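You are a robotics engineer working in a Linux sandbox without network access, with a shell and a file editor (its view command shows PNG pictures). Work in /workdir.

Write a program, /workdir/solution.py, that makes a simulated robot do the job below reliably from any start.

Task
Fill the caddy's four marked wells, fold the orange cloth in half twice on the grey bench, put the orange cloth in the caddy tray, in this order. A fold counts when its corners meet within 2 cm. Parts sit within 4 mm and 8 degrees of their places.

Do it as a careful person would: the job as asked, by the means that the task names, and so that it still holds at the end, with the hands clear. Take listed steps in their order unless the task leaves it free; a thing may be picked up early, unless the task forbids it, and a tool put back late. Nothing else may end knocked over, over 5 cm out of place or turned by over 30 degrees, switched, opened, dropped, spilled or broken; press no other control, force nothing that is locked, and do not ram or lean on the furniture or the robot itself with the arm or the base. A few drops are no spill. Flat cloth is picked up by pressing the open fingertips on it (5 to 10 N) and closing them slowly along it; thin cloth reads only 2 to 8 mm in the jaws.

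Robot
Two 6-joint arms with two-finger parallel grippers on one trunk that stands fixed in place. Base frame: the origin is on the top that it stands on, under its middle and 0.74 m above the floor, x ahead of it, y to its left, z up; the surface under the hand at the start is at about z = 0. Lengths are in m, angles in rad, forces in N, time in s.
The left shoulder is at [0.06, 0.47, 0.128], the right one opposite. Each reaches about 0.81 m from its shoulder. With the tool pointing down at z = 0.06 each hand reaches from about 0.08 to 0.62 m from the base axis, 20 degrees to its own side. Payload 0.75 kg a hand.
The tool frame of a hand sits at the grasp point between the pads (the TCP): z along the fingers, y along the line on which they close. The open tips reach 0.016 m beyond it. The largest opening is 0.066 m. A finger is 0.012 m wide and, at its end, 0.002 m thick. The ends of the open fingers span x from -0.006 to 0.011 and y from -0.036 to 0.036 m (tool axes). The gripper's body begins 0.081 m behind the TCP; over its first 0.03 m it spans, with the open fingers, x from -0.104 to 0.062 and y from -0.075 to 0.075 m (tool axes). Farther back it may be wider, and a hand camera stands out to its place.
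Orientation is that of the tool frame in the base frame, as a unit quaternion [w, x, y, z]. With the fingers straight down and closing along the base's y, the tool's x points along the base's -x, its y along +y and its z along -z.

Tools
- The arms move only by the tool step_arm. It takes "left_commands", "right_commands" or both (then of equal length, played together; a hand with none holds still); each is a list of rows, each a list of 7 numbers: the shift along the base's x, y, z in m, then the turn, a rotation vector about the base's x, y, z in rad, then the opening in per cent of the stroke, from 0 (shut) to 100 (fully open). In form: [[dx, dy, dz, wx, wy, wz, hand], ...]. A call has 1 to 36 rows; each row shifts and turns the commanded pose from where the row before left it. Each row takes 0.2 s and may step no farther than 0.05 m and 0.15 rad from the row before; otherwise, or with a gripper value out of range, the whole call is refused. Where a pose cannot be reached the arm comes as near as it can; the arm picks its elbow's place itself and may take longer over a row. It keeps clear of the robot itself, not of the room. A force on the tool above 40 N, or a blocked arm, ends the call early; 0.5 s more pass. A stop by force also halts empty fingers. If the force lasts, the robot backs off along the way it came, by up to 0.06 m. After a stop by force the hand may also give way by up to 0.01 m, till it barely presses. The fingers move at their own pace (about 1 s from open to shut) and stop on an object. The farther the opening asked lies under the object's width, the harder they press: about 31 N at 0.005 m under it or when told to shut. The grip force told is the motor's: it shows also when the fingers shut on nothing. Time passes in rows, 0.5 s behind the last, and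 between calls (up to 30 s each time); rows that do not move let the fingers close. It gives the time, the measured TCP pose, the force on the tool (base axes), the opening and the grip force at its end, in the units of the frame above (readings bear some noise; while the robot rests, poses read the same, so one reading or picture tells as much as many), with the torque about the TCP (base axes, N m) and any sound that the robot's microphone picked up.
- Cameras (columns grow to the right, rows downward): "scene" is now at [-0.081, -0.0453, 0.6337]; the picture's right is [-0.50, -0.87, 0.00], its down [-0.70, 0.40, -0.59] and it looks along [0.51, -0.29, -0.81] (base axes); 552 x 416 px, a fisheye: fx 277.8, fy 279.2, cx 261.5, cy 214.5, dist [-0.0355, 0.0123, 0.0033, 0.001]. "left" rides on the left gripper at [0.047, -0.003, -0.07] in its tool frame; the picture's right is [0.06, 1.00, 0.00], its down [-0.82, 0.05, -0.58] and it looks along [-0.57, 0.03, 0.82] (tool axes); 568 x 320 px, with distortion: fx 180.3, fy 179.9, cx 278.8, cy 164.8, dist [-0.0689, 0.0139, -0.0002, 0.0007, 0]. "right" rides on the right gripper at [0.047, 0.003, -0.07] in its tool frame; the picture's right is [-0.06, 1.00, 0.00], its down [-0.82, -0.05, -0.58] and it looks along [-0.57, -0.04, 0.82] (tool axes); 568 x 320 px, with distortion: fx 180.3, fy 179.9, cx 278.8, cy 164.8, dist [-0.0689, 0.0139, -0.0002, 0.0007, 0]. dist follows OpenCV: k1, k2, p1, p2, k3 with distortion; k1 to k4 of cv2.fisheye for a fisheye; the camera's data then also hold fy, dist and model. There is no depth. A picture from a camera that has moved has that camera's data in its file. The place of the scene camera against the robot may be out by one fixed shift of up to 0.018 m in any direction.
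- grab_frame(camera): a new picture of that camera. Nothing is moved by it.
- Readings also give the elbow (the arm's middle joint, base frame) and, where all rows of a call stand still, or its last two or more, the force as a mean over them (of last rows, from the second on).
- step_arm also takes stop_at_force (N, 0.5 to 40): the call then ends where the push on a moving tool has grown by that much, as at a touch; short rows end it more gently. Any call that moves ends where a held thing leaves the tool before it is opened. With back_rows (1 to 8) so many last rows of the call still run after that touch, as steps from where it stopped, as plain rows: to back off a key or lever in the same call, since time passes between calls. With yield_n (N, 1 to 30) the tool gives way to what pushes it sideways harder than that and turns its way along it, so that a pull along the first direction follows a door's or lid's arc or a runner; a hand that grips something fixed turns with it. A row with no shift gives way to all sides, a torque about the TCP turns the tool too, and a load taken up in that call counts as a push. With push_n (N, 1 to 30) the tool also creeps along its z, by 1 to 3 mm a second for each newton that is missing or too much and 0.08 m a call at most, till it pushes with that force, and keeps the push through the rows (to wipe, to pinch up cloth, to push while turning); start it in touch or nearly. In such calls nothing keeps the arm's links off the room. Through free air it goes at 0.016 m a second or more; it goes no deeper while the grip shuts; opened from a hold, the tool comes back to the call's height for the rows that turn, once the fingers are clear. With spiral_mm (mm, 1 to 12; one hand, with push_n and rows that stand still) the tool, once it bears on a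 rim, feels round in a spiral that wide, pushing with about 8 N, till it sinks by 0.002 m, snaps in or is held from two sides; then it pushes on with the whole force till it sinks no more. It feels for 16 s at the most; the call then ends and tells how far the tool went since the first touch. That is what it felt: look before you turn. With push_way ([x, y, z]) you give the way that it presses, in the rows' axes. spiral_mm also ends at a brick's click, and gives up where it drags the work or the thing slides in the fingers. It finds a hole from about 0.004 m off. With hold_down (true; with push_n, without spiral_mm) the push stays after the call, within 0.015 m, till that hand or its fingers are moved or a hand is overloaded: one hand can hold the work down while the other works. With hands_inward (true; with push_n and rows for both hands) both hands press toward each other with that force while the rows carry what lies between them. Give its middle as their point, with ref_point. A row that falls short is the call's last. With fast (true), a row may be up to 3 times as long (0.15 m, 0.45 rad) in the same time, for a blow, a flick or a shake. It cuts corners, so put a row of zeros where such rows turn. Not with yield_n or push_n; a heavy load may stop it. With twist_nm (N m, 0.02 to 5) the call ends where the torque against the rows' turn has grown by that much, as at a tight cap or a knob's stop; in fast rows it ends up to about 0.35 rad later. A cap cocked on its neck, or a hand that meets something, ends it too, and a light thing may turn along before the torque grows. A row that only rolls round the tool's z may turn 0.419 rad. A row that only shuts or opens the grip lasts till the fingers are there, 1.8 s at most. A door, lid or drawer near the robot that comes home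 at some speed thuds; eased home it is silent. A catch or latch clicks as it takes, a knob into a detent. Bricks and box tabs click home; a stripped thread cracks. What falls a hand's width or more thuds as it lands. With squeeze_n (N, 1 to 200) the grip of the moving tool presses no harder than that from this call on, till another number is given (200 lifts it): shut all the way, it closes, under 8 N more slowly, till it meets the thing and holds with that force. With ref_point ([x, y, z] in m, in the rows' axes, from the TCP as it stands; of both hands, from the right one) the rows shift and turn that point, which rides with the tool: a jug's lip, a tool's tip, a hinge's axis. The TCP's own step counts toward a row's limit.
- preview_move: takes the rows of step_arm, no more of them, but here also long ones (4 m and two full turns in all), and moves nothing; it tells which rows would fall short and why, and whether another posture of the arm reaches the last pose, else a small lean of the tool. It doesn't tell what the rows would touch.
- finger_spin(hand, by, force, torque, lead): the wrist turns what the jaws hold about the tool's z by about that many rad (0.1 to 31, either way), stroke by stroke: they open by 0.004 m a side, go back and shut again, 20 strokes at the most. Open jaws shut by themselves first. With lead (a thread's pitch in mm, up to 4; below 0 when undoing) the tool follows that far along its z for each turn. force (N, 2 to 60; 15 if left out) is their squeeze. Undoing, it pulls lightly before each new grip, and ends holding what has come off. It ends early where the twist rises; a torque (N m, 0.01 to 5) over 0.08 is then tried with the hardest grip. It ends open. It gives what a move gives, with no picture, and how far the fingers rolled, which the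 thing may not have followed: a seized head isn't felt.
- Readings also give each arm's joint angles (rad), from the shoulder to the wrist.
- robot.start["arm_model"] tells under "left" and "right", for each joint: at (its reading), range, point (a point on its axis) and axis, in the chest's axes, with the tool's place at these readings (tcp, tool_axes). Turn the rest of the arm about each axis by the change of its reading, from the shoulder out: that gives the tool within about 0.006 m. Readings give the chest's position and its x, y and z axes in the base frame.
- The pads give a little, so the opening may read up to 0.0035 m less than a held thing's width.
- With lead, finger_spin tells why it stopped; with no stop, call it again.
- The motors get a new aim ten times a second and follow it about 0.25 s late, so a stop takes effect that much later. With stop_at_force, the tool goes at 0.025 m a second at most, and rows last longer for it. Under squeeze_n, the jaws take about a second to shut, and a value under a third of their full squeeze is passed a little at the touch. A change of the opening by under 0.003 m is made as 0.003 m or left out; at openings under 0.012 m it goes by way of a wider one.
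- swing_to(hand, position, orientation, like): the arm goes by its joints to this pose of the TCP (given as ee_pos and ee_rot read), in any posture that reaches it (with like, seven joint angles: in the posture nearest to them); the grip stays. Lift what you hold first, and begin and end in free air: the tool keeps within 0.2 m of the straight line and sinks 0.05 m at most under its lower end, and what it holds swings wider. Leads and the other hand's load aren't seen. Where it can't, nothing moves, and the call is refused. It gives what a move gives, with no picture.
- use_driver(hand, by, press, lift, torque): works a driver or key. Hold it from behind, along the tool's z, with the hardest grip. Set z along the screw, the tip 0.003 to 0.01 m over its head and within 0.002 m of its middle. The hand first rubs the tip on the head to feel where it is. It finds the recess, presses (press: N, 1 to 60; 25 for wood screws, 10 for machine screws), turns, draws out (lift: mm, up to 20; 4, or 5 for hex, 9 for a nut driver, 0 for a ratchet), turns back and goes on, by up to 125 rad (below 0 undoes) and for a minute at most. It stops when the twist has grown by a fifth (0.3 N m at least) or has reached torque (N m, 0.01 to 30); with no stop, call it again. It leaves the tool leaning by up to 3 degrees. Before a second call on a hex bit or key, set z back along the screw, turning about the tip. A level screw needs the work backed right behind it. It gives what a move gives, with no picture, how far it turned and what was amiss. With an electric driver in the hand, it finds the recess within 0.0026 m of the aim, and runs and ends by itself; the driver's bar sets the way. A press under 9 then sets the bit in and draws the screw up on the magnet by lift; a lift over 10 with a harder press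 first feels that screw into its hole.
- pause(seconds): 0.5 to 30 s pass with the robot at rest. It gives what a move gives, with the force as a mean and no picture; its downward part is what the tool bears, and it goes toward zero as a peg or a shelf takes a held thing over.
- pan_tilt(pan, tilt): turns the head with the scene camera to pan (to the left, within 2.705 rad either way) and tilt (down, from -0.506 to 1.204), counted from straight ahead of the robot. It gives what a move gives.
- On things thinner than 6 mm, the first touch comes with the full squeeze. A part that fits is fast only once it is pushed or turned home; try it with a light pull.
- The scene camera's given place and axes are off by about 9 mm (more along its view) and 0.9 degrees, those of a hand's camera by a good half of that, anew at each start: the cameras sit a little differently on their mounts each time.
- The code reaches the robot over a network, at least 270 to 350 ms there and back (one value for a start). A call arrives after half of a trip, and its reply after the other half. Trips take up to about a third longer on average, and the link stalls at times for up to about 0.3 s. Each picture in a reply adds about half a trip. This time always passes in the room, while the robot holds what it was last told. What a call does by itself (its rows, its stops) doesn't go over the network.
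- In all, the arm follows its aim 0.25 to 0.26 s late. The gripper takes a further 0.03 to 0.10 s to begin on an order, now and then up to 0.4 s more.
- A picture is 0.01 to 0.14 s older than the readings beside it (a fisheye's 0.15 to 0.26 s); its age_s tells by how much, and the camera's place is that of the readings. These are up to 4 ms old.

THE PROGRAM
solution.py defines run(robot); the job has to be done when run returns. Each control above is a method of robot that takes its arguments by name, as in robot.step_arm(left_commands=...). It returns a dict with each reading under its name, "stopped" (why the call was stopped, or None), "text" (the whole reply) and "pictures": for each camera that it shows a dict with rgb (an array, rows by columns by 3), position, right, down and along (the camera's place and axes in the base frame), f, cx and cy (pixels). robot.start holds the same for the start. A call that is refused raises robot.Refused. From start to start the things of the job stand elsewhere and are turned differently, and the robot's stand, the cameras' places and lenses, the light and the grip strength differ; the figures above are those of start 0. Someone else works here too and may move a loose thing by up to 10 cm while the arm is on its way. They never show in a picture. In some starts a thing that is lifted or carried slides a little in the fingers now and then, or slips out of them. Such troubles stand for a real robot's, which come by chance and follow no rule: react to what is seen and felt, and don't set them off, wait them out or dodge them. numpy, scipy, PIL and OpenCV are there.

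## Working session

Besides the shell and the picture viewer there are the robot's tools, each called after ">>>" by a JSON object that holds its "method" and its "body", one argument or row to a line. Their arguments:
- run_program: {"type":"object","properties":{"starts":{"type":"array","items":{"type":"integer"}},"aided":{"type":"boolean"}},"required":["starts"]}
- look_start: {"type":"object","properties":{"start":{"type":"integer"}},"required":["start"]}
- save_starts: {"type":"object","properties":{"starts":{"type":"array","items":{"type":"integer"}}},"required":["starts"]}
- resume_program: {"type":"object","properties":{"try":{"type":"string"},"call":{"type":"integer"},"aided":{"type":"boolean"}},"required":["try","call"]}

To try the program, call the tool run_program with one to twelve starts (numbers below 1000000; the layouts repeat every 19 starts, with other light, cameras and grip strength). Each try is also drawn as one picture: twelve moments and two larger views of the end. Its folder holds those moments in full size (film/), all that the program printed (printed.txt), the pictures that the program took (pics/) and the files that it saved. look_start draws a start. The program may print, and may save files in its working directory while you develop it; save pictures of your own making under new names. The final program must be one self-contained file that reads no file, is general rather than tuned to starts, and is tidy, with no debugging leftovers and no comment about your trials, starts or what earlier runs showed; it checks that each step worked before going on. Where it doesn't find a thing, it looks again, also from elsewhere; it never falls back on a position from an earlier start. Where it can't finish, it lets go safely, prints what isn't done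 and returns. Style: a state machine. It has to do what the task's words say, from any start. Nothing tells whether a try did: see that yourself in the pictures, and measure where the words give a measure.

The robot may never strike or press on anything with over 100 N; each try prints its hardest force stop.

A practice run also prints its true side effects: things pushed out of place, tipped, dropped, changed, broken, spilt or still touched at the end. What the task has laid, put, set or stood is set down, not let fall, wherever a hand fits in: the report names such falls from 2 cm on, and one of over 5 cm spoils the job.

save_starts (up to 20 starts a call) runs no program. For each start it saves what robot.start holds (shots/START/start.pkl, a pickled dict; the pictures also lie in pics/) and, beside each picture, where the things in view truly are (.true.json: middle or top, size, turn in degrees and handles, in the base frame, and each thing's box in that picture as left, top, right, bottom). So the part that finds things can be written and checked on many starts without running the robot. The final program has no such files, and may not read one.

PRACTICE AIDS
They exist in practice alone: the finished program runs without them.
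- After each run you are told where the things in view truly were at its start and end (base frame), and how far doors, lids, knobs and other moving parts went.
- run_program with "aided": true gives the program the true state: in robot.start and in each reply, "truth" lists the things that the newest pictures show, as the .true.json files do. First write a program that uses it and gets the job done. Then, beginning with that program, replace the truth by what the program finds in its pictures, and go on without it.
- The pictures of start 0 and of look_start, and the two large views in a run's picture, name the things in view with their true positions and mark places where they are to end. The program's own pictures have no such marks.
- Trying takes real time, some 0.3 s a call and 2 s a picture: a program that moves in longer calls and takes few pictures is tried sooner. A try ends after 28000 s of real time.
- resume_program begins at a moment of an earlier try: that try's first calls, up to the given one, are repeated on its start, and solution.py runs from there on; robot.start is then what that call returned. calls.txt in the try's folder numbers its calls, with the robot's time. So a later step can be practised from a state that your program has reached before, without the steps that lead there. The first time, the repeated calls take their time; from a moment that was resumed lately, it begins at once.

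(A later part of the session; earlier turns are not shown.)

```bash
cd /workdir; cat dev/p2_vision.py
```

```text
# ---------------------------------------------------------------- the fingers

# Outline of a finger in tool axes, y counted from its pad: outer bend, tip corners, inner root.
FINGER = np.array([[22, 20.2, -39.3], [7.8, 1.2, 16.3], [7.8, 0.6, 16.3], [-1.6, 0.6, 16.3], [-20, 5.3, -46]]) / 1000
FINGER_ROOT = np.array([[19.5, 5.3, -39], [29, 5.6, -49], [29, 34, -52]]) / 1000


def finger_offset(view, tcp, axes, gap):
    """By how much (tool axes) the fingers appear shifted in a hand camera's picture: its mounting error."""
    points, normals = [], []
    for side in (-1, 1):
        corners = (FINGER + [0, gap / 2, 0]) * [1, side, 1]
        for a, b, away, far in ((1, 0, [1, side, 0], 0.7), (2, 3, [0, -side, 0], 0.85), (3, 4, [0, -side, 0], 0.4)):
            line = corners[a] + (corners[b] - corners[a]) * np.linspace(0.1 * far, far, 12)[:, None]
            points.append(tcp + line @ axes.T)
            normals.append(view.normals(points[-1], axes @ unit(corners[b] - corners[a]), axes @ away)[1])
    points, normals, light = np.vstack(points), np.vstack(normals), np.log(view.val + 0.15)
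    best = np.zeros(3)
    for step, width in ((0.002, 2.5), (0.0005, 1.0)):
        shifts = best + step * (np.indices((19, 19, 19)).reshape(3, -1).T - 9)
        pixels = view.project(points + (shifts @ axes.T)[:, None])
        contrast = view.sample(light, pixels + width * normals) - view.sample(light, pixels - width * normals)
        score = np.clip(contrast, -0.5, 0.9).mean(1)
        best = shifts[score.argmax()]
    return best, score.max()


def finger_cover(view, tcp, axes, gap):
    """The pixels of a hand camera's picture that its own fingers may cover."""
    cover = np.zeros((view.height, view.width), np.uint8)
    for side in (-1, 1):
        corners = (np.vstack([FINGER, FINGER_ROOT]) + [0, gap / 2, 0]) * [1, side, 1]
        pixels = view.project(tcp + corners @ axes.T)
        rim = view.width / 2 * (1 + side)
        outline = np.vstack([pixels, [[rim, pixels[0, 1]], [rim, view.height], [pixels[4, 0], view.height]]])
        cv2.fillConvexPoly(cover, np.int32(hull(outline)), 1)
    return cv2.dilate(cover, np.ones((7, 7), np.uint8)) > 0


# ---------------------------------------------------------------- the four parts

Pose = namedtuple("Pose", "foot axis")


def frame(axis):
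    """Axes whose third one is the given one."""
    across = unit(np.cross(axis, np.eye(3)[np.abs(axis).argmin()]))
    return np.c_[across, np.cross(axis, across), axis]


class Part:
    """A turned shape with bands of colour. A profile row holds a height and a radius in mm, and the colour above."""

    def __init__(self, name, well, grip, marks, profile):
        self.name, self.well, self.grip, self.marks = name, well, grip, marks
        self.z, self.r = (np.array([row[i] for row in profile]) / 1000 for i in (0, 1))
        self.colours = np.array([row[2] for row in profile])
        self.bands = np.r_[0, np.cumsum(self.colours[1:-1] != self.colours[:-2]), -1]
        self.height, self.radius = self.z[-1], self.r.max()
        self.width = 2 * np.interp(grip, self.z, self.r)

    def cast(self, pose, origin, rays):
        """The row of the profile that each ray meets, or -1 where it passes by."""
        axes = frame(pose.axis)
        o, d = (origin - pose.foot) @ axes, (rays @ axes)[:, None]
        slope = np.diff(self.r) / np.diff(self.z)
        radius = self.r[:-1] + slope * (o[2] - self.z[:-1])
        a = d[..., 0] ** 2 + d[..., 1] ** 2 - (slope * d[..., 2]) ** 2 + 1e-15
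        b = o[0] * d[..., 0] + o[1] * d[..., 1] - slope * d[..., 2] * radius
        square = b * b - a * (o[0] ** 2 + o[1] ** 2 - radius ** 2)
        far = (-b + np.array([-1, 1])[:, None, None] * np.sqrt(np.abs(square))) / a
        z = o[2] + far * d[..., 2]
        far = np.where((square > 0) & (far > 0) & (z >= self.z[:-1]) & (z <= self.z[1:]), far, np.inf).min(0)
        return np.where(np.isfinite(far.min(1)), far.argmin(1), -1)

    def cover(self, view, pose, margin=0.0):
        """The pixels that the part takes up in a picture."""
        points = np.vstack([(r + margin) * ring(16) + z * UP for z, r in zip(self.z, self.r)])
        pixels = view.project(pose.foot + points @ frame(pose.axis).T).clip(-2000, 2000)
        return cv2.fillConvexPoly(np.zeros((view.height, view.width), np.uint8), np.int32(hull(pixels)), 1) > 0

    def edges(self, view, pose):
        """Points (own axes) on the outline and between bands: pixels, normals, colours before and behind."""
        axes = frame(pose.axis)
        eye = (view.origin - pose.foot) @ axes
        points, tangents, away = [], [], []
        for z, r in zip(self.z[1:-1], self.r[1:-1]):
            around = ring(int(r * 1800) + 2)
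            points.append(r * around + z * UP)
            tangents.append(np.cross(UP, around))
            away.append(around)
        for z0, z1, r0, r1 in zip(self.z, self.z[1:], self.r, self.r[1:]):
            cosine = (r0 + (r1 - r0) / (z1 - z0) * (eye[2] - z0)) / np.hypot(eye[0], eye[1])
            along = np.arange(0.002, z1 - z0 - 0.001, 0.002)[:, None]
            for side in (-1, 1) if abs(cosine) < 1 else ():
                out = way(bearing(eye) + side * np.arccos(cosine))
                tangent = UP + out * (r1 - r0) / (z1 - z0)
                points.append(r0 * out + z0 * UP + along * tangent)
                tangents.append(np.tile(unit(tangent), (len(along), 1)))
                away.append(np.tile(out, (len(along), 1)))
        points, tangents, away = np.vstack(points), np.vstack(tangents), np.vstack(away)
        pixels, normals = view.normals(pose.foot + points @ axes.T, tangents @ axes.T, away @ axes.T)
        inner, outer = (self.colours[self.cast(pose, view.origin, view.rays(pixels + s * normals))]
                        for s in (-0.3, 0.3))
        keep = (inner != outer) & (inner != "") & view.inside(pixels, 3)
        return points[keep], pixels[keep], normals[keep], inner[keep], outer[keep]

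    def template(self, view, pose):
        """Points across the line of sight through the part and round it, with the band that each should show."""
        middle = pose.foot + pose.axis * self.height / 2
        grid = 0.003 * (np.indices((43, 43)).reshape(2, -1).T - 21)
        points = middle + grid @ frame(unit(middle - view.origin))[:, :2].T
        bands = self.bands[self.cast(pose, view.origin, unit(points - view.origin))]
        near = cv2.dilate(np.uint8(bands >= 0).reshape(43, 43), np.ones((5, 5), np.uint8)).ravel() > 0
        return points[near], bands[near]

    def slide(self, view, pose, half, step):
        """Shifts the part over the bench to where its colours fit the picture best; gives that fit (1 at best)."""
        points, bands = self.template(view, pose)
        count = 2 * int(half / step) + 1
        shifts = np.c_[step * (np.indices((count, count)).reshape(2, -1).T - count // 2), np.zeros(count ** 2)]

        def mean_of(image, band):
            chosen = points[bands == band]
            pixels = view.project(chosen[::len(chosen) // 45 + 1] + shifts[:, None])
            seen = view.sample(view.free, pixels)
            return (view.sample(image, pixels) * seen).sum(1) / np.maximum(seen.sum(1), 0.5 * pixels.shape[1])

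        light = np.minimum(view.val * (1 - view.sat), 1.4)
        around = mean_of(np.maximum(light, 0.8), -1)
        score, total = np.zeros(len(shifts)), 1e-6
        for band in range(self.bands.max() + 1):
            colour, size = self.colours[self.bands == band][0], (bands == band).sum()
            if size > 8:
                share = mean_of(view.mask(colour, 0.7), band)
                if colour == "white":
                    share *= 1 + np.clip(mean_of(light, band) - around, -0.2, 0.2)
                weight = np.sqrt(min(size, 60)) * (1.0 if colour in self.marks else 0.5)
                score, total = score + weight * np.log(share + 0.03), total + weight
        score = np.exp(score / total) * (1 - mean_of(np.any([view.mask(mark) for mark in self.marks], 0), -1))
        return score.max(), Pose(pose.foot + shifts[score.argmax()], pose.axis)

    def search(self, view, doubt, lying=False):
        """Tries every patch of the part's colour; gives the best fit, less doubt(place), and its pose."""
        band = self.colours[:-1] == self.marks[0]
        along = np.average((self.z[1:] + self.z[:-1])[band] / 2, weights=np.diff(self.z)[band])
        _, _, stats, middles = cv2.connectedComponentsWithStats(np.uint8(view.mask(self.marks[0]) & view.free))
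        best = (0.0, None)
        for area, middle in zip(stats[1:, cv2.CC_STAT_AREA], middles[1:]):
            spot = view.on_plane(middle, self.radius if lying else along)[0]
            pixel = np.linalg.norm(spot - view.origin) / view.focal[0]
            if area * pixel ** 2 > 8e-5 and 0 < spot[0] < WALL_X and doubt(spot) < 1:
                poses = [Pose(spot - along * axis, axis) for axis in (ring(24) if lying else [UP])]
                _, rough = max((self.slide(view, pose, 0.032, 0.004) for pose in poses), key=first)
                score, pose = self.slide(view, rough, 0.006, 0.001)
                best = max(best, (score - doubt(spot), pose), key=first)
        return best

    def match(self, view, pose, reach):
        points, pixels, normals, inner, outer = self.edges(view, pose)
        if len(points) == 0:
            return points, pixels, normals, np.zeros(0, bool)
        found, fall = view.snap(view.rgb, pixels, normals, reach)
        good = fall > 0.07
        for colour in set(self.colours) - {""}:
            before, behind = (view.holds(view.mask(colour, 0.5), found + s * normals) for s in (-2.5, 2.5))
            good &= np.where(inner == colour, before, True) & np.where(outer == colour, behind, True)
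        free = view.holds(view.free, pixels) & view.holds(view.free, found)
        return points[free], found[free], normals[free], good[free]

    def fit(self, view, pose, prior, reaches=(8, 5, 3, 2)):
        """Fits the edges, with prior(pose) as further residuals; gives the share of edges that agree, and the pose."""
        for reach in reaches:
            points, found, normals, good = self.match(view, pose, reach)
            if good.sum() < 20:
                return 0.0, pose
            axes, middle = frame(pose.axis), pose.foot + pose.axis * self.height / 2
            arms, found, normals = (points[good] - UP * self.height / 2) @ axes.T, found[good], normals[good]

            def moved(x):
                tilt = turn(axes[:, :2] @ x[3:])
                axis = tilt @ axes[:, 2]
                return Pose(middle + x[:3] - axis * self.height / 2, axis), middle + x[:3] + arms @ tilt.T

            def misses(x):
                return ((view.project(moved(x)[1]) - found) * normals).sum(1)

            shift = robust_fit(misses, lambda x: prior(moved(x)[0]), 5, reach)
            pose, agree = moved(shift)[0], np.abs(misses(shift)) < 1.0
        return agree.sum() / len(good), pose


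def robust_fit(misses, prior, count, reach):
    """A few Gauss-Newton steps on pixel misses that may hold outliers, and on residuals that hold none."""
    x = np.zeros(count)
    for scale in (reach, reach / 2, reach / 4, reach / 5):
        weights = 0.4 / np.sqrt(1 + (misses(x) / max(scale, 0.5)) ** 2)
        rows = np.array([np.r_[weights * misses(x + dx), prior(x + dx)]
                         for dx in np.vstack([np.zeros(count), 1e-5 * np.eye(count)])])
        x = x - np.linalg.lstsq((rows[1:] - rows[0]).T / 1e-5, rows[0], rcond=None)[0]
    return x


PARTS = (
    Part("spray bottle", 0, 0.055, ("blue",), [
        (-0.1, 0, "blue"), (0, 15.1, "blue"), (1.5, 16.6, "blue"), (31.8, 16.6, "white"), (58.4, 16.6, "blue"),
        (65.3, 16.6, "blue"), (74.5, 10.2, "white"), (85.8, 10.2, "white"), (85.9, 6.7, "white"),
        (99.9, 6.7, "white"), (100, 0, "")]),
    Part("lens brush", 1, 0.051, ("brown", "black"), [
        (-0.1, 0, "black"), (0, 9.2, "black"), (1.5, 10.7, "black"), (53.5, 10.7, "black"), (54.3, 9.2, "white"),
        (67.8, 9.2, "white"), (67.9, 8.2, "brown"), (89.5, 11.5, "brown"), (95.7, 6.5, "brown"), (95.8, 0, "")]),
    Part("swab tube", 2, 0.052, ("green",), [
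        (-0.1, 0, "white"), (0, 12.4, "white"), (1.5, 13.6, "white"), (66.9, 13.6, "green"), (67, 14.2, "green"),
        (79.6, 14.2, "green"), (80.5, 13.2, "green"), (80.6, 0, "")]),
    Part("air duster", 3, 0.060, ("red",), [
        (-0.1, 0, "red"), (0, 16.7, "red"), (1.5, 18.2, "red"), (35.6, 18.2, "white"), (66.1, 18.2, "red"),
        (78, 18.2, "red"), (86.6, 10.7, "black"), (89.5, 10.7, "black"), (89.6, 5.8, "black"),
        (99.9, 5.8, "black"), (100, 0, "")]),
)


# ---------------------------------------------------------------- the caddy

class Caddy:
    """The caddy's pose. Its x runs along the wells, its y from the tray to the wells; the origin is on the bench."""

    HALF_X, HALF_Y, BLOCK_Y, TOP, WALL, FLOOR = 0.1, 0.1225, 0.0675, 0.028, 0.021, 0.004
    WELLS = np.array([[x, 0.0984, 0.028] for x in (-0.0742, -0.0252, 0.0209, 0.0731)])
    RADII = (0.0179, 0.0124, 0.0150, 0.0194)
    TRAY = np.array([0.0, -0.0275, 0.004])

    def __init__(self, origin, axes):
        self.origin, self.axes = origin, axes

    def at(self, local):
        return self.origin + np.asarray(local) @ self.axes.T

    def local(self, points):
        return (points - self.origin) @ self.axes

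    def seat(self, part):
        """The pose of a part that stands in its well."""
        return Pose(self.at(level(self.WELLS[part.well], self.FLOOR)), self.axes[:, 2])

    def outline(self, z=0.0, margin=0.0):
        return self.at([[x * (self.HALF_X + margin), y * (self.HALF_Y + margin), z]
                        for x, y in ((-1, -1), (1, -1), (1, 1), (-1, 1))])

    @classmethod
    def search(cls, view, middle, yaws, spread):
        """Matches the teal outline and the dark wells from above; gives the fit (1 at best) and the caddy."""
        teal = view.mask("teal") & view.free
        if teal.sum() < 300:
            return 0.0, None
        wide, tight = Plan(middle, 0.18 + spread, 0.003, cls.TOP), Plan(middle, 0.18, 0.003, cls.TOP)
        body = wide.lay(view, 1.0 * teal - (view.mask("white") & view.free))
        dark = wide.lay(view, teal & (view.val < 0.6 * np.percentile(view.val[teal], 70)))
        best = (0.0, None)
        for yaw in yaws:
            guess = cls(level(middle), turn(yaw * UP))
            corners = np.vstack([guess.outline(), guess.outline(cls.TOP)])
            shape = tight.fill(hull(view.origin + (corners - view.origin) * (
                (cls.TOP - view.origin[2]) / (corners[:, 2:] - view.origin[2]))))
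            wells = sum(tight.fill(guess.at(c + r * ring(20))) for c, r in zip(cls.WELLS, cls.RADII))
            score = (cv2.matchTemplate(body, np.float32(shape), cv2.TM_CCORR)
                     + 3 * cv2.matchTemplate(dark, np.float32(wells - 0.05 * shape), cv2.TM_CCORR))
            _, top, _, cell = cv2.minMaxLoc(score / (shape.sum() + 3 * wells.sum()))
            if top > best[0]:
                best = (top, cls(level(wide.place(np.array(cell) + tight.size // 2)), guess.axes))
        return best

    def edges(self, eye):
        """Points on the top edges (own axes), the way that leads off each, and what is seen beyond it."""
        around = ring(36)
        points = [c + r * around for c, r in zip(self.WELLS, self.RADII)]
        away, beyond = [-around] * 4, ["well"] * 4 * len(around)
        x, y, block = self.HALF_X, self.HALF_Y, self.BLOCK_Y
        sides = [([-x, y], [x, y], self.TOP, 40), ([x, -y - 0.001], [-x, -y - 0.001], self.WALL, 14),
                 ([-x, block], [-x, y], self.TOP, 12), ([x, y], [x, block], self.TOP, 12),
                 ([-x, -y], [-x, 0.05], self.WALL, 14), ([x, 0.05], [x, -y], self.WALL, 14)]
        for a, b, z, count in sides:
            a, b = level(a, z), level(b, z)
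            out = np.cross(UP, unit(b - a))
            if (eye - a) @ out < 0 or z == self.TOP:
                points.append(a + (b - a) * np.linspace(0.06, 0.94, count)[:, None])
                away.append(np.tile(out, (count, 1)))
                beyond += ["bench" if (eye - a) @ out < 0 else "side"] * count
        return np.vstack(points), np.vstack(away), np.array(beyond)

    def match(self, view, reach):
        points, away, beyond = self.edges(self.local(view.origin))
        pixels, normals = view.normals(self.at(points), np.cross(UP, away) @ self.axes.T, away @ self.axes.T)
        teal, found, good = view.mask("teal", 0.7), pixels.copy(), np.zeros(len(points), bool)
        for kind, signal, least, behind, step in (("well", view.rgb[..., 1], 0.05, view.val < 0.6, 1.0),
                                                  ("bench", -view.rgb[..., 0], 0.1, view.mask("white"), 4.0),
                                                  ("side", view.rgb, 0.05, teal, 2.5)):
            these = beyond == kind
            if these.any():
                found[these], fall = view.snap(signal, pixels[these], normals[these], reach)
                good[these] = (fall > least) & view.holds(behind, found[these] + step * normals[these])
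        good &= view.holds(teal, found - 2.5 * normals) & view.inside(pixels, 3)
        good &= view.holds(view.free, pixels) & view.holds(view.free, found + normals)
        return points[good], found[good], normals[good]

    def fit(self, view, well, leeway):
        """Fits the edges, the given well being off by about leeway; gives the number that agree, and the caddy."""
        caddy, pivot = self, self.WELLS[well]
        for reach in (10, 7, 5, 3, 2) if leeway > 0.003 else (5, 3, 2):
            points, found, normals = caddy.match(view, reach)
            if len(points) < 8:
                return 0, self

            def moved(x):
                axes = turn(x[3:]) @ caddy.axes
                return Caddy(caddy.at(pivot) + x[:3] - axes @ pivot, axes)

            def misses(x):
                return ((view.project(moved(x).at(points)) - found) * normals).sum(1)

            def prior(x):
                other = moved(x)
                return np.r_[other.at(pivot) - self.at(pivot), 0.2 * turn_between(self.axes, other.axes)] / leeway

            shift = robust_fit(misses, prior, 6, reach)
            agree, caddy = (np.abs(misses(shift)) < 0.8).sum(), moved(shift)
        return agree, caddy
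```

```bash
cd /workdir/runs; for s in 11; do grep -v "   move\|   settle\|   grip\|offsets" 010_start$s/log.txt | cut -c1-210 | head -150; done
```

```text
#0 == STATE survey 0.0 None
#3 overview caddy 0.826198209576289
#3 locate spray bottle 0.8623333327321488 Pose(foot=array([0.201 , 0.1024, 0.    ]), axis=array([0., 0., 1.]))
#3 locate lens brush 0.8511526674025391 Pose(foot=array([ 0.5049,  0.0969, -0.    ]), axis=array([0., 0., 1.]))
#3 locate swab tube 1.0266175520923428 Pose(foot=array([ 0.5181, -0.1112, -0.    ]), axis=array([0., 0., 1.]))
#3 locate air duster 0.8487049756414214 Pose(foot=array([ 0.3892, -0.0195,  0.    ]), axis=array([0., 0., 1.]))
#3 == STATE choose_part 5.9 None
#3 plan spray bottle 1.0535424322170244 right Pose(foot=array([ 0.3983, -0.106 ,  0.004 ]), axis=array([0., 0., 1.]))
#3 == STATE approach_part 5.9 spray bottle
#5 see_part spray bottle (np.float64(0.7169811320754716), Pose(foot=array([0.1859, 0.0813, 0.0047]), axis=array([0.0297, 0.016 , 0.9994])))
#7 see_part spray bottle (np.float64(0.7662337662337663), Pose(foot=array([0.1873, 0.0829, 0.0041]), axis=array([0.0272, 0.0183, 0.9995])))
#7 == STATE grip_part 15.3 spray bottle
#10 == STATE carry_part 21.4 spray bottle
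#12 see_held 0.85 [20.2  0.  53. ] -> [16.8  0.6 51. ] [-18.   -1.3 -54.4]
#14 see_held 0.82 [16.8  0.6 51. ] -> [17.7  0.6 54.2] [-18.1  -1.2 -54.4]
#14 caddy search 0.17495149917899488
#14 see_caddy 120 [ 0.3685 -0.1128  0.0309] [1.1 0.2]
#15 == STATE align_part 30.1 spray bottle
#16 see_held 0.71 [17.7  0.6 54.2] -> [17.6  0.7 54.2] [-18.   -1.3 -54.4]
#16 see_caddy 132 [ 0.37   -0.1137  0.0285] [1.9 0.3]
#16 OFFSET [-4.2 -2.1 32.2] [ 0.2 -1.2]
#24 see_held 0.65 [17.6  0.7 54.2] -> [17.5  0.9 54.3] [-18.   -1.4 -54.4]
#24 see_caddy 140 [ 0.371  -0.1131  0.0286] [2.1 0.4]
#24 OFFSET [ 1.4 -1.4  5.5] [ 0.6 -0.9]
#31 see_held 0.66 [17.5  0.9 54.3] -> [17.6  0.8 54.3] [-18.   -1.3 -54.4]
#31 see_caddy 133 [ 0.3713 -0.1129  0.0286] [2.2 0.4]
#31 OFFSET [-1.   1.1  5.6] [ 0.6 -1.1]
#33 see_held 0.63 [17.6  0.8 54.3] -> [17.6  0.9 54.3] [-18.   -1.4 -54.4]
#33 see_caddy 135 [ 0.3713 -0.1128  0.0285] [2.3 0.5]
#33 OFFSET [-0.7  0.2  4.1] [ 0.8 -1.1]
#33 == STATE seat_part 48.5 spray bottle
#37 see_held 0.67 [17.6  0.9 54.3] -> [18.4  0.4 54. ] [-18.7  -1.1 -54.1]
#37 see_caddy 127 [ 0.3719 -0.1127  0.0285] [2.4 0.6]
#37 OFFSET [ 0.1 -0.5 -9.8] [ 0.5 -1.1]
#38 == STATE release_part 55.0 spray bottle
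#40 == STATE survey 59.1 spray bottle
#43 overview caddy 0.767061462444984
#43 in_well spray bottle 0.7190803879537457
#43 locate lens brush 0.8572112472801979 Pose(foot=array([ 0.5051,  0.0973, -0.    ]), axis=array([0., 0., 1.]))
#43 locate swab tube 1.0290859329223432 Pose(foot=array([ 0.5183, -0.1113, -0.    ]), axis=array([0., 0., 1.]))
#43 locate air duster 0.8560774811054488 Pose(foot=array([ 0.3892, -0.0195,  0.    ]), axis=array([0., 0., 1.]))
#43 == STATE choose_part 64.1 spray bottle
#43 plan lens brush 6.12 left Pose(foot=array([ 0.26, -0.02,  0.  ]), axis=array([0., 0., 1.]))
#43 == STATE approach_part 64.1 lens brush
#45 see_part lens brush (np.float64(0.7357142857142858), Pose(foot=array([0.4724, 0.0874, 0.0036]), axis=array([-0.0045,  0.037 ,  0.9993])))
#47 see_part lens brush (np.float64(0.7333333333333333), Pose(foot=array([0.4736, 0.0879, 0.0019]), axis=array([-0.013 ,  0.0328,  0.9994])))
#47 == STATE grip_part 72.7 lens brush
#50 == STATE carry_part 78.8 lens brush
#52 see_held 0.54 [21.4 -0.  47.6] -> [21.2 -0.3 48.7] [-20.2   0.5 -53.6]
#52 == STATE stand_part 80.5 lens brush
#54 see_held 0.64 [21.2 -0.3 48.7] -> [22.1  0.2 50.7] [-20.3  -0.  -53.6]
#59 == STATE release_part 93.2 lens brush
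#61 == STATE survey 97.6 lens brush
#64 overview caddy 0.7671421717811234
#64 in_well spray bottle 0.7357727444181567
#64 lying (np.float64(0.5656934568736568), Pose(foot=array([ 0.2444, -0.0188,  0.0115]), axis=array([ 0.9914, -0.1305,  0.    ])))
#64 locate lens brush 0.8728477077677965 Pose(foot=array([ 0.2834, -0.0244, -0.    ]), axis=array([0., 0., 1.]))
#64 locate swab tube 1.0279973658384465 Pose(foot=array([ 0.5183, -0.1113, -0.    ]), axis=array([0., 0., 1.]))
#64 locate air duster 0.8540773065639208 Pose(foot=array([ 0.3894, -0.0196,  0.    ]), axis=array([0., 0., 1.]))
#64 == STATE choose_part 103.2 lens brush
#64 plan lens brush 2.099668459786239 right Pose(foot=array([ 0.405 , -0.1545,  0.004 ]), axis=array([0., 0., 1.]))
#64 == STATE approach_part 103.2 lens brush
#66 see_part lens brush (np.float64(0.7388059701492538), Pose(foot=array([ 0.2604, -0.0416,  0.0054]), axis=array([ 0.0299, -0.0022,  0.9996])))
#68 see_part lens brush (np.float64(0.7037037037037037), Pose(foot=array([ 0.2628, -0.0398,  0.0039]), axis=array([ 0.0192, -0.003 ,  0.9998])))
#68 == STATE grip_part 112.9 lens brush
#74 == STATE carry_part 121.7 lens brush
#76 see_held 0.71 [17.3  0.  47.9] -> [16.8  0.5 51.7] [-16.5  -1.2 -54.9]
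#78 see_held 0.69 [16.8  0.5 51.7] -> [16.4  0.3 52.1] [-16.4  -1.1 -54.9]
#78 caddy search 0.3006621535786363
#78 see_caddy 87 [ 0.3737 -0.1602  0.0315] [2.4 0.5]
#79 == STATE align_part 132.1 lens brush
#80 see_held 0.58 [16.4  0.3 52.1] -> [15.   0.1 52.5] [-15.3  -0.9 -55.2]
#80 see_caddy 83 [ 0.375  -0.1583  0.0296] [2.6 0.6]
#80 OFFSET [-1.8 -2.3 30.2] [ 1.6 -0.8]
#84 see_held 0.43 [15.   0.1 52.5] -> [14.9  0.7 52.4] [-15.1  -1.3 -55.3]
#84 see_caddy 74 [ 0.3763 -0.1578  0.0302] [2.8 0.6]
#84 OFFSET [-1.2 -0.8  4.8] [0.  0.8]
#88 see_held 0.46 [14.9  0.7 52.4] -> [14.7  0.6 52.5] [-14.9  -1.2 -55.3]
#88 see_caddy 74 [ 0.3763 -0.1579  0.0297] [2.8 0.6]
#88 OFFSET [-1.9  0.7  5.2] [0.3 0.5]
#95 see_held 0.54 [14.7  0.6 52.5] -> [13.6  0.3 52.8] [-14.2  -1.  -55.5]
#95 see_caddy 78 [ 0.3764 -0.1579  0.0297] [2.9 0.6]
#95 OFFSET [-0.5 -1.9  3.4] [0.4 0.5]
#102 see_held 0.52 [13.6  0.3 52.8] -> [13.2  0.3 52.8] [-13.9  -0.9 -55.6]
#102 see_caddy 73 [ 0.3765 -0.158   0.0296] [3.  0.6]
#102 OFFSET [-2.2 -0.2  3.7] [ 1.  -0.2]
#109 see_held 0.5 [13.2  0.3 52.8] -> [13.3  0.3 52.7] [-13.8  -0.9 -55.6]
#109 see_caddy 74 [ 0.3763 -0.1579  0.0297] [3.  0.6]
#109 OFFSET [-0.7  2.8  5.9] [ 1.2 -0.5]
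#115 == STATE seat_part 170.9 lens brush
#119 see_held 0.33 [13.3  0.3 52.7] -> [13.8  0.2 52.6] [-14.2  -0.8 -55.5]
#119 see_caddy 64 [ 0.3772 -0.1577  0.0297] [3.  0.5]
#119 OFFSET [-1.4  0.2 -8.6] [ 1.2 -1.2]
#120 == STATE release_part 176.6 lens brush
#122 == STATE survey 180.2 lens brush
#125 overview caddy 0.7630614040449909
#125 in_well lens brush 0.37853289330262635
#125 in_well spray bottle 0.7073373775011085
#125 locate swab tube 1.0276131308206922 Pose(foot=array([ 0.5183, -0.1113, -0.    ]), axis=array([0., 0., 1.]))
#125 locate air duster 0.8562241913217165 Pose(foot=array([ 0.3892, -0.0195,  0.    ]), axis=array([0., 0., 1.]))
#125 == STATE choose_part 185.6 lens brush
#125 plan swab tube 2.144695948166543 right Pose(foot=array([ 0.4113, -0.2002,  0.004 ]), axis=array([0., 0., 1.]))
#125 == STATE approach_part 185.6 swab tube
#127 see_part swab tube (np.float64(0.9083333333333333), Pose(foot=array([ 0.4776, -0.1196,  0.0058]), axis=array([ 0.0501, -0.0169,  0.9986])))
#129 see_part swab tube (np.float64(0.9586776859504132), Pose(foot=array([ 0.4802, -0.1186,  0.0034]), axis=array([ 0.044 , -0.0148,  0.9989])))
#129 == STATE grip_part 193.2 swab tube
#135 == STATE carry_part 202.2 swab tube
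#137 see_held 0.98 [22.   0.  48.2] -> [22.6  1.4 51.2] [-21.7  -1.8 -53. ]
#139 see_held 1.0 [22.6  1.4 51.2] -> [22.8  1.6 50.9] [-21.8  -2.3 -52.9]
#139 caddy search 0.3420925044147326
#139 see_caddy 90 [ 0.3792 -0.2049  0.0298] [2.8 0.1]
#140 == STATE align_part 212.2 swab tube
#141 see_held 1.0 [22.8  1.6 50.9] -> [22.9  1.6 50.9] [-21.9  -2.4 -52.9]
#141 see_caddy 69 [ 0.3806 -0.2032  0.0276] [2.8 0.3]
#141 OFFSET [ 1.6 -1.9 35.3] [-0.  -0.7]
#144 see_held 1.0 [22.9  1.6 50.9] -> [22.9  1.5 50.9] [-21.9  -2.3 -52.9]
#144 see_caddy 66 [ 0.3822 -0.2027  0.028 ] [2.9 0.3]
#144 OFFSET [-0.8 -1.3  5.2] [-0.  -0.8]
#148 see_held 1.0 [22.9  1.5 50.9] -> [22.9  1.5 50.9] [-21.9  -2.3 -52.9]
#148 see_caddy 64 [ 0.3822 -0.2025  0.028 ] [3.  0.3]
#148 OFFSET [-0.   0.4  4.5] [-0.3 -0.4]
#148 == STATE seat_part 219.6 swab tube
#152 see_held 0.98 [22.9  1.5 50.9] -> [23.5  0.6 50.3] [-22.7  -1.4 -52.6]
#152 see_caddy 63 [ 0.3826 -0.2023  0.0279] [3.  0.3]
#152 OFFSET [-1.6  4.7 -0. ] [-0.3 -2.8]
#153 == STATE align_part 226.6 swab tube
#154 see_held 0.98 [23.5  0.6 50.3] -> [20.8 -0.2 51.1] [-19.5  -0.5 -53.9]
#154 see_caddy 67 [ 0.3812 -0.2032  0.0278] [3.2 0.4]
#154 OFFSET [ 3.3 -4.4 13.8] [ 0.2 -2.7]
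#162 see_held 0.98 [20.8 -0.2 51.1] -> [20.7 -0.2 51. ] [-19.3  -0.3 -54. ]
#162 see_caddy 66 [ 0.3816 -0.2025  0.0282] [3.2 0.4]
#162 OFFSET [-0.3  1.3  6.1] [ 0.9 -1.2]
#169 see_held 1.0 [20.7 -0.2 51. ] -> [20.7 -0.3 51. ] [-19.3  -0.2 -54. ]
#169 see_caddy 67 [ 0.3815 -0.203   0.0281] [3.2 0.3]
#169 OFFSET [-0.3  0.5  5.8] [ 0.6 -1.2]
#169 == STATE seat_part 242.9 swab tube
#173 see_held 0.7 [20.7 -0.3 51. ] -> [23.3 -0.2 49.8] [-21.9  -0.2 -52.9]
#173 see_caddy 54 [ 0.3825 -0.2025  0.0284] [3.2 0.3]
#173 OFFSET [  2.3  -2.  -12. ] [-1.4 -0.6]
#174 == STATE release_part 249.4 swab tube
#176 == STATE survey 253.8 swab tube
#179 overview caddy 0.7038278466448931
#179 in_well lens brush 0.29178523321148003
#179 in_well swab tube 1.0086057915085551
#179 in_well spray bottle 0.752129717194795
#179 lying (np.float64(0.4064069782854063), Pose(foot=array([ 0.3937, -0.1672,  0.0115]), axis=array([ 0.9914, -0.1305,  0.    ])))
#179 locate lens brush 0.424587306525212 Pose(foot=array([ 0.4107, -0.1547, -0.    ]), axis=array([0., 0., 1.]))
#179 locate air duster 0.8508498035676879 Pose(foot=array([ 0.3891, -0.0197,  0.    ]), axis=array([0., 0., 1.]))
#179 == STATE choose_part 258.8 swab tube
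#179 plan lens brush 4.793677919314213 right Pose(foot=array([ 0.402 , -0.1545,  0.004 ]), axis=array([0., 0., 1.]))
```

```bash
cd /workdir/runs; for s in 11; do grep -v "   move\|   settle\|   grip\|offsets\|see_held\|see_caddy" 010_start$s/log.txt | cut -c1-190 | sed -n '105,215p'; done
```

```text
#184 in_well spray bottle 0.723477825143481
#184 lying (np.float64(0.4049322822151275), Pose(foot=array([ 0.3928, -0.1672,  0.0115]), axis=array([ 0.9914, -0.1305,  0.    ])))
#184 locate lens brush 0.3549322822151275 Pose(foot=array([ 0.3928, -0.1672,  0.0115]), axis=array([ 0.9914, -0.1305,  0.    ]))
#184 locate air duster 0.8531672659923701 Pose(foot=array([ 0.3891, -0.0197,  0.    ]), axis=array([0., 0., 1.]))
#184 == STATE search_bench 272.4 lens brush
#186 lying (np.float64(0.19011240761440193), Pose(foot=array([ 0.3524, -0.2074,  0.0115]), axis=array([0.6088, 0.7934, 0.    ])))
#186 locate lens brush 0.40227214269696643 Pose(foot=array([ 0.3682, -0.1643, -0.    ]), axis=array([0., 0., 1.]))
#189 lying (np.float64(0.3247426175039813), Pose(foot=array([ 0.3728, -0.1798,  0.0115]), axis=array([ 0.3827, -0.9239,  0.    ])))
#189 locate lens brush 0.2747426175039813 Pose(foot=array([ 0.3728, -0.1798,  0.0115]), axis=array([ 0.3827, -0.9239,  0.    ]))
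#192 lying (np.float64(0.33304330731198145), Pose(foot=array([0.3288, 0.018 , 0.0115]), axis=array([0.3827, 0.9239, 0.    ])))
#192 locate lens brush 0.3780671964740382 Pose(foot=array([ 0.3638, -0.1565, -0.    ]), axis=array([0., 0., 1.]))
#195 lying (0.0, None)
#195 locate lens brush 0.0 None
#196 == STATE choose_part 306.7 lens brush
#196 plan air duster 0.9588509747142491 right Pose(foot=array([ 0.4155, -0.2519,  0.004 ]), axis=array([0., 0., 1.]))
#196 == STATE approach_part 306.7 air duster
#198 see_part air duster (np.float64(0.6), Pose(foot=array([ 0.3586, -0.0351,  0.0043]), axis=array([0.0342, 0.0129, 0.9993])))
#200 see_part air duster (np.float64(0.7701863354037267), Pose(foot=array([ 0.3611, -0.0342,  0.003 ]), axis=array([0.03  , 0.0144, 0.9994])))
#200 == STATE grip_part 312.9 air duster
#204 == STATE carry_part 319.6 air duster
#208 caddy search 0.5183773068294553
#209 == STATE align_part 330.1 air duster
#210 OFFSET [-0.7 -1.2 36.8] [0.9 1. ]
#214 OFFSET [-0.9 -0.9  4.8] [1. 1.]
#219 OFFSET [-0.5  0.4  5.1] [0.9 1.4]
#219 == STATE seat_part 339.9 air duster
#223 OFFSET [  0.2   0.5 -11.1] [1.  1.1]
#224 == STATE release_part 346.4 air duster
#226 == STATE survey 351.1 air duster
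#229 overview caddy 0.6402187315640616
#229 in_well swab tube 0.030000007730390306
#229 in_well air duster 0.030000003462798925
#229 in_well spray bottle 0.06283679857855323
#229 lying (np.float64(0.37795853729440504), Pose(foot=array([ 0.4449, -0.116 ,  0.0166]), axis=array([-0.9239,  0.3827,  0.    ])))
#229 locate spray bottle 0.6201394993363055 Pose(foot=array([ 0.4031, -0.1026,  0.    ]), axis=array([0., 0., 1.]))
#229 lying (np.float64(0.4219143163206233), Pose(foot=array([ 0.4219, -0.2439,  0.0115]), axis=array([0.6088, 0.7934, 0.    ])))
#229 locate lens brush 0.37191431632062333 Pose(foot=array([ 0.4219, -0.2439,  0.0115]), axis=array([0.6088, 0.7934, 0.    ]))
#229 lying (np.float64(0.9592043727615741), Pose(foot=array([ 0.5316, -0.1955,  0.0142]), axis=array([-0.9239, -0.3827,  0.    ])))
#229 locate swab tube 0.9092043727615741 Pose(foot=array([ 0.5316, -0.1955,  0.0142]), axis=array([-0.9239, -0.3827,  0.    ]))
#229 lying (np.float64(0.3931036035806528), Pose(foot=array([ 0.4757, -0.2929,  0.0182]), axis=array([-0.7934,  0.6088,  0.    ])))
#229 locate air duster 0.5406028765451522 Pose(foot=array([ 0.4241, -0.2575,  0.    ]), axis=array([0., 0., 1.]))
#229 == STATE search_bench 356.5 air duster
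#231 lying (np.float64(0.18946866985763386), Pose(foot=array([ 0.3573, -0.2093,  0.0115]), axis=array([0.6088, 0.7934, 0.    ])))
#231 locate lens brush 0.4035589854911389 Pose(foot=array([ 0.3682, -0.1659, -0.    ]), axis=array([0., 0., 1.]))
#234 lying (np.float64(0.33851826594185364), Pose(foot=array([ 0.3624, -0.3845,  0.0115]), axis=array([0.6088, 0.7934, 0.    ])))
#234 locate lens brush 0.28851826594185365 Pose(foot=array([ 0.3624, -0.3845,  0.0115]), axis=array([0.6088, 0.7934, 0.    ]))
#237 lying (np.float64(0.16385837892933486), Pose(foot=array([0.4255, 0.1468, 0.0115]), axis=array([-0.7934, -0.6088,  0.    ])))
#237 locate lens brush 0.3783158786347136 Pose(foot=array([ 0.3627, -0.1573, -0.    ]), axis=array([0., 0., 1.]))
#240 lying (np.float64(0.07421845558398149), Pose(foot=array([0.4883, 0.2465, 0.0115]), axis=array([-0.7934, -0.6088,  0.    ])))
#240 locate lens brush 0.024218455583981488 Pose(foot=array([0.4883, 0.2465, 0.0115]), axis=array([-0.7934, -0.6088,  0.    ]))
#241 == STATE choose_part 404.4 air duster
#241 plan air duster 0.6385723618390209 right Pose(foot=array([ 0.1963, -0.1364,  0.004 ]), axis=array([0., 0., 1.]))
#241 == STATE approach_part 404.4 air duster
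#243 see_part air duster (np.float64(0.5555555555555556), Pose(foot=array([ 0.3825, -0.2572,  0.0057]), axis=array([0.0354, 0.0071, 0.9993])))
#245 see_part air duster (np.float64(0.59375), Pose(foot=array([ 0.3851, -0.2568,  0.0044]), axis=array([0.0372, 0.0016, 0.9993])))
#245 == STATE grip_part 410.2 air duster
#248 == STATE carry_part 415.8 air duster
#252 caddy search 0.38805472777061856
#252 SETBACK the wells cannot be made out
#252 == STATE recover 421.2 air duster
#253 == STATE stand_part 423.7 air duster
#260 == STATE release_part 435.8 air duster
#262 == STATE survey 440.5 air duster
#265 overview caddy 0.6433482998811424
#265 lying (np.float64(0.436022074350908), Pose(foot=array([ 0.4418, -0.1163,  0.0166]), axis=array([-0.9239,  0.3827,  0.    ])))
#265 locate spray bottle 0.6919690469529127 Pose(foot=array([ 0.4002, -0.105 ,  0.    ]), axis=array([0., 0., 1.]))
#265 lying (np.float64(0.44438009628945746), Pose(foot=array([ 0.4379, -0.2579,  0.0115]), axis=array([0.3827, 0.9239, 0.    ])))
#265 locate lens brush 0.39438009628945747 Pose(foot=array([ 0.4379, -0.2579,  0.0115]), axis=array([0.3827, 0.9239, 0.    ]))
#265 lying (np.float64(0.9573627905089809), Pose(foot=array([ 0.5373, -0.2156,  0.0142]), axis=array([-0.9914, -0.1305,  0.    ])))
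#265 locate swab tube 0.9073627905089808 Pose(foot=array([ 0.5373, -0.2156,  0.0142]), axis=array([-0.9914, -0.1305,  0.    ]))
#265 lying (np.float64(0.3542895110233793), Pose(foot=array([ 0.4806, -0.2829,  0.0182]), axis=array([-0.9239,  0.3827,  0.    ])))
#265 locate air duster 0.5143585411181014 Pose(foot=array([ 0.421 , -0.2543,  0.    ]), axis=array([0., 0., 1.]))
#265 == STATE search_bench 445.1 air duster
#267 lying (np.float64(0.1833468819695295), Pose(foot=array([ 0.3407, -0.1969,  0.0115]), axis=array([0.7934, 0.6088, 0.    ])))
#267 locate lens brush 0.3273446007657559 Pose(foot=array([ 0.3739, -0.1625, -0.    ]), axis=array([0., 0., 1.]))
#270 lying (np.float64(0.3495673597095072), Pose(foot=array([ 0.3384, -0.306 ,  0.0115]), axis=array([0.7934, 0.6088, 0.    ])))
#270 locate lens brush 0.2995673597095072 Pose(foot=array([ 0.3384, -0.306 ,  0.0115]), axis=array([0.7934, 0.6088, 0.    ]))
#273 lying (np.float64(0.1751661234619348), Pose(foot=array([0.417 , 0.1645, 0.0115]), axis=array([-0.6088, -0.7934,  0.    ])))
#273 locate lens brush 0.38764974645149075 Pose(foot=array([ 0.3633, -0.1569, -0.    ]), axis=array([0., 0., 1.]))
#276 lying (0.0, None)
#276 locate lens brush 0.0 None
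#277 == STATE choose_part 492.5 air duster
#277 plan air duster 0.6738328892604182 right Pose(foot=array([ 0.195 , -0.1302,  0.004 ]), axis=array([0., 0., 1.]))
#277 == STATE approach_part 492.5 air duster
#279 see_part air duster (np.float64(0.6211180124223602), Pose(foot=array([ 0.3809, -0.2535,  0.007 ]), axis=array([0.0384, 0.0017, 0.9993])))
#281 see_part air duster (np.float64(0.6335403726708074), Pose(foot=array([ 0.3823, -0.2541,  0.006 ]), axis=array([ 0.0503, -0.0007,  0.9987])))
#281 == STATE grip_part 498.9 air duster
#284 == STATE carry_part 504.5 air duster
#288 caddy search 0.3610795253483891
#289 == STATE align_part 513.1 air duster
#290 SETBACK the wells cannot be made out
#290 == STATE recover 513.1 air duster
#291 == STATE survey 516.3 air duster
#294 overview caddy 0.6274113193377113
#294 lying (np.float64(0.4188397259163752), Pose(foot=array([ 0.4416, -0.1147,  0.0166]), axis=array([-0.9239,  0.3827,  0.    ])))
#294 locate spray bottle 0.6653069303044913 Pose(foot=array([ 0.4004, -0.1049,  0.    ]), axis=array([0., 0., 1.]))
#294 lying (np.float64(0.43210955042235677), Pose(foot=array([ 0.3958, -0.1463,  0.0115]), axis=array([ 0.9239, -0.3827,  0.    ])))
#294 locate lens brush 0.3821095504223568 Pose(foot=array([ 0.3958, -0.1463,  0.0115]), axis=array([ 0.9239, -0.3827,  0.    ]))
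#294 lying (np.float64(0.955271560101774), Pose(foot=array([ 0.5347, -0.2359,  0.0142]), axis=array([-0.9914,  0.1305,  0.    ])))
#294 locate swab tube 0.905271560101774 Pose(foot=array([ 0.5347, -0.2359,  0.0142]), axis=array([-0.9914,  0.1305,  0.    ]))
#294 lying (np.float64(0.8885155459421599), Pose(foot=array([ 0.216 , -0.1265,  0.0182]), axis=array([0.9914, 0.1305, 0.    ])))
#294 locate air duster 0.8385155459421598 Pose(foot=array([ 0.216 , -0.1265,  0.0182]), axis=array([0.9914, 0.1305, 0.    ]))
#294 == STATE search_bench 521.4 air duster
#296 lying (np.float64(0.19291203422045353), Pose(foot=array([ 0.3413, -0.1955,  0.0115]), axis=array([0.7934, 0.6088, 0.    ])))
#296 locate lens brush 0.4075105736354233 Pose(foot=array([ 0.3653, -0.1673, -0.    ]), axis=array([0., 0., 1.]))
#299 lying (np.float64(0.32774670655748134), Pose(foot=array([ 0.3523, -0.1925,  0.0115]), axis=array([ 0.6088, -0.7934,  0.    ])))
#299 locate lens brush 0.27774670655748135 Pose(foot=array([ 0.3523, -0.1925,  0.0115]), axis=array([ 0.6088, -0.7934,  0.    ]))
#302 lying (np.float64(0.22043656440898543), Pose(foot=array([ 0.3917, -0.1987,  0.0115]), axis=array([-0.6088,  0.7934,  0.    ])))
#302 locate lens brush 0.43067263868865224 Pose(foot=array([ 0.3618, -0.1575, -0.    ]), axis=array([0., 0., 1.]))
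#303 == STATE choose_part 556.6 air duster
#303 plan spray bottle 2.6629101101739145 right Pose(foot=array([ 0.3949, -0.1087,  0.004 ]), axis=array([0., 0., 1.]))
```

```bash
cd /workdir/runs; sed -n '/^#84 see_held/,/^#120/p' 010_start11/log.txt | cut -c1-190 | grep -v see_; sed -n '/^#148 see_held/,/^#154/p' 010_start11/log.txt | cut -c1-190 | grep -v see_
```

```text
#84 OFFSET [-1.2 -0.8  4.8] [0.  0.8]
#84    settle [array([ 0.9, -1.1,  0.2])]
#85    move right [ 0.3799 -0.1521  0.0929] lag [-0.9 -3.5 -3.7] [-0.4  0.6 -0.1] F [-7.4, -5.5, -0.5] 0.0213 30.2
#85    settle [array([ 0.6, -0.7,  0.4])]
#86    move right [ 0.3805 -0.1528  0.0932] lag [-1.3 -2.7 -3.9] [-0.3  0.5 -0.1] F [-5.4, -3.7, -1.2] 0.0213 29.7
#86    settle [array([ 0.3, -0.9,  0.3])]
#87    move right [ 0.3808 -0.1537  0.0935] lag [-1.5 -2.2 -4.6] [-0.3  0.5 -0.1] F [-6.3, -5.8, -1.6] 0.0213 29.7
#87    settle [array([ 0.2, -0.5,  0.7])]
#88 OFFSET [-1.9  0.7  5.2] [0.3 0.5]
#88    settle [array([-0.4, -2. , -0.2])]
#89    move right [ 0.3804 -0.1557  0.0933] lag [ 0.1 -0.7 -4. ] [-0.4  0.4 -0.1] F [0.0, 1.0, 1.5] 0.0213 30.3
#89    settle [array([-1.2, -0.3, -0.2])]
#90    move right [ 0.3792 -0.156   0.0931] lag [ 1.5 -0.7 -3.9] [-0.4  0.4 -0.1] F [2.8, 3.3, 2.1] 0.0213 30.1
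#90    settle [array([-1.4,  0. , -0.1])]
#91    move right [ 0.3778 -0.1559  0.093 ] lag [ 2.9 -0.8 -3.9] [-0.4  0.4 -0.1] F [4.5, 2.2, 1.8] 0.0213 29.7
#91    settle [array([-1.4,  0. , -0. ])]
#92    move right [ 0.3763 -0.1559  0.093 ] lag [ 3.  -2.5 -6.3] [-0.5  0.7 -0.1] F [6.4, 5.7, 0.8] 0.0213 30.4
#92    settle [array([0.2, 1.8, 2.4])]
#93    move right [ 0.3766 -0.1541  0.0954] lag [ 1.9 -3.1 -8.8] [-0.5  0.7 -0.1] F [0.1, -0.4, -2.3] 0.0213 30.2
#93    settle [array([1. , 0.6, 2.5])]
#94    move right [ 0.3776 -0.1536  0.0978] lag [ -0.5  -4.4 -10.8] [-0.8  1.1 -0.1] F [-3.2, -3.0, -4.5] 0.0213 29.9
#94    settle [array([2.9, 1.7, 2. ])]
#95 OFFSET [-0.5 -1.9  3.4] [0.4 0.5]
#95    settle [array([ 2. , -0.2,  1.5])]
#96    move right [ 0.3796 -0.1538  0.0993] lag [-1.2 -2.6 -9. ] [-0.7  0.9 -0. ] F [-3.9, -3.3, -3.6] 0.0213 29.9
#96    settle [array([ 0.9, -1. , -1.2])]
#97    move right [ 0.3805 -0.1548  0.0981] lag [-1.8 -1.5 -7.5] [-0.7  0.9 -0.1] F [-2.9, -1.7, -2.7] 0.0213 29.7
#97    settle [array([ 0.6, -1.1, -1.5])]
#98    move right [ 0.3811 -0.1559  0.0966] lag [-0.7 -2.  -5.8] [-0.7  0.7 -0.1] F [-1.9, -1.5, -0.7] 0.0213 29.8
#98    settle [array([-1.3,  0.4, -1.7])]
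#99    move right [ 0.3797 -0.1555  0.0949] lag [ 1.8 -1.8 -3.8] [-0.3  0.5 -0.1] F [0.8, 0.3, 2.1] 0.0213 30.0
#99    settle [array([-2.6, -0.5, -2. ])]
#100    move right [ 0.3771 -0.1559  0.0929] lag [ 3.1 -3.  -5.7] [-0.5  0.5 -0.2] F [5.7, 4.3, 1.3] 0.0213 30.5
#100    settle [array([-1.3,  1.3,  1.9])]
#101    move right [ 0.3758 -0.1546  0.0949] lag [ 2.3 -2.3 -7.7] [-0.6  0.6 -0.1] F [4.0, 3.5, -1.7] 0.0213 29.8
#101    settle [array([ 0.9, -0.6,  1.9])]
#102 OFFSET [-2.2 -0.2  3.7] [ 1.  -0.2]
#102    settle [array([ 0.6, -2.1,  1.3])]
#103    move right [ 0.3764 -0.1568  0.0962] lag [ 0.8 -0.6 -9.1] [-0.6  0.7 -0.1] F [7.1, 5.8, -1.5] 0.0213 30.1
#103    settle [array([ 1.9, -0.6,  1.9])]
#104    move right [ 0.3783 -0.1574  0.098 ] lag [ -1.5  -2.  -11. ] [-1.   1.1 -0.1] F [1.1, 3.3, -5.3] 0.0213 29.9
#104    settle [array([2.7, 1.8, 1.9])]
#105    move right [ 0.381  -0.1555  0.1   ] lag [-2.2 -3.5 -9.7] [-0.8  1.1 -0.1] F [-2.2, -2.1, -4.1] 0.0213 30.2
#105    settle [array([ 0.7,  1.3, -1.4])]
#106    move right [ 0.3817 -0.1543  0.0986] lag [-1.7 -3.5 -6.7] [-0.6  0.9 -0.2] F [-5.2, -4.8, -2.8] 0.0213 29.9
#106    settle [array([-0.8, -0.1, -2.9])]
#107    move right [ 0.3809 -0.1544  0.0957] lag [ 0.6 -2.7 -3.2] [-0.3  0.5 -0.2] F [0.9, 0.5, 1.1] 0.0213 30.2
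#107    settle [array([-2.6, -1.1, -3.5])]
#108    move right [ 0.3783 -0.1555  0.0922] lag [ 2.6 -2.5 -2.9] [-0.4  0.4 -0.3] F [3.6, 4.2, 1.4] 0.0213 29.6
#108    settle [array([-2.1, -0.1, -0.3])]
#109 OFFSET [-0.7  2.8  5.9] [ 1.2 -0.5]
#109    settle [array([-2.7, -1.1, -0.8])]
#110    move right [ 0.3756 -0.1566  0.0914] lag [ 2.7 -3.  -5.8] [-0.7  0.7 -0.3] F [6.3, 5.2, 0.2] 0.0213 29.9
#110    settle [array([0.6, 1.9, 3.4])]
#111    move right [ 0.3763 -0.1546  0.0948] lag [-0.4 -4.4 -9.9] [-0.8  1.1 -0.3] F [-2.7, -2.1, -4.5] 0.0213 29.6
#111    settle [array([3.4, 1.4, 4.1])]
#112    move right [ 0.3796 -0.1532  0.0989] lag [-1.7 -3.2 -8.3] [-0.6  0.8 -0.1] F [-5.4, -4.1, -3.9] 0.0213 30.3
#112    settle [array([ 1.2, -1.3, -1.6])]
#113    move right [ 0.3808 -0.1545  0.0974] lag [-2.1 -2.6 -6.6] [-0.6  0.9 -0.2] F [-5.8, -3.8, -1.9] 0.0213 29.8
#113    settle [array([ 0.4, -0.6, -1.8])]
#114    move right [ 0.3812 -0.1551  0.0956] lag [-1.3 -2.5 -4.4] [-0.6  0.8 -0.2] F [-4.6, -3.5, 0.4] 0.0213 30.4
#114    settle [array([-0.9, -0.2, -2.2])]
#115    move right [ 0.3803 -0.1553  0.0934] lag [ 0.6 -1.5 -1.9] [-0.4  0.4 -0.4] F [-1.2, -0.6, 2.0] 0.0213 29.6
#115    settle [array([-2.3, -1.2, -2.5])]
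#115 == STATE seat_part 170.9 lens brush
#115    settle [array([-2.6, -1.2, -7.5])]
#116    move right [ 0.3778 -0.1565  0.0859] lag [ 2.3 -1.6 -0.8] [-0.2  0.2 -0.4] F [1.3, 1.3, 3.9] 0.0213 29.5
#116    settle [array([-1.9, -0.1, -1.1])]
#116    settle [array([-2.1, -0.1, -5. ])]
#117    move right [ 0.3756 -0.1566  0.0809] lag [ 2.1 -0.7  0.2] [ 0.   0.1 -0.3] F [2.4, 1.9, 3.5] 0.0213 30.1
#117    settle [array([ 0.2, -1.1, -1. ])]
#117    settle [array([-0.2, -1.2, -8. ])]
#118    move right [ 0.3754 -0.1578  0.0728] lag [2.2 0.6 2.4] [ 0.2 -0.2 -0.3] F [1.7, 0.9, 5.0] 0.0213 30.3
#118    settle [array([-0.4, -1.5, -2.1])]
#119 OFFSET [-1.4  0.2 -8.6] [ 1.2 -1.2]
#119    settle [array([ -0.8,  -1.5, -15.3])]
#120    move right [ 0.3747 -0.1592  0.0579] lag [2.4 1.7 3.1] [ 0.4 -0.5  0. ] F [3.0, 3.7, 4.6] 0.0213 29.8
#148 OFFSET [-0.   0.4  4.5] [-0.3 -0.4]
#148 == STATE seat_part 219.6 swab tube
#148    settle [array([-0.6, -0.1, -4.4])]
#149    move right [ 0.3878 -0.1997  0.0808] lag [-1.1  0.1  5.8] [-0.2 -0.6  0. ] F [-0.9, -1.3, 3.6] 0.0267 29.9
#149    settle [array([-2.1, -0.7, -2.8])]
#149    settle [array([-2.3, -0.7, -6.8])]
#150    move right [ 0.3855 -0.2004  0.074 ] lag [2.  1.1 9.4] [ 0.2 -1.1 -0.2] F [1.3, 0.7, 10.3] 0.0267 29.6
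#150    settle [array([-3.6, -1.4, -3.6])]
#150    settle [array([ -4. ,  -1.4, -10.6])]
#151    move right [ 0.3815 -0.2018  0.0634] lag [ 5.5  2.9 19.3] [ 1.  -2.2 -0.1] F [-1.3, -1.7, 21.1] 0.0267 30.1
#151    settle [array([-4.5, -2.6, -9.8])]
#152 OFFSET [-1.6  4.7 -0. ] [-0.3 -2.8]
#153    move right [ 0.3815 -0.2018  0.1034] lag [-2.8 -3.8 -7.1] [-1.   0.6 -0.1] F [-0.3, -0.3, -7.5] 0.0265 30.2
#153 == STATE align_part 226.6 swab tube
```

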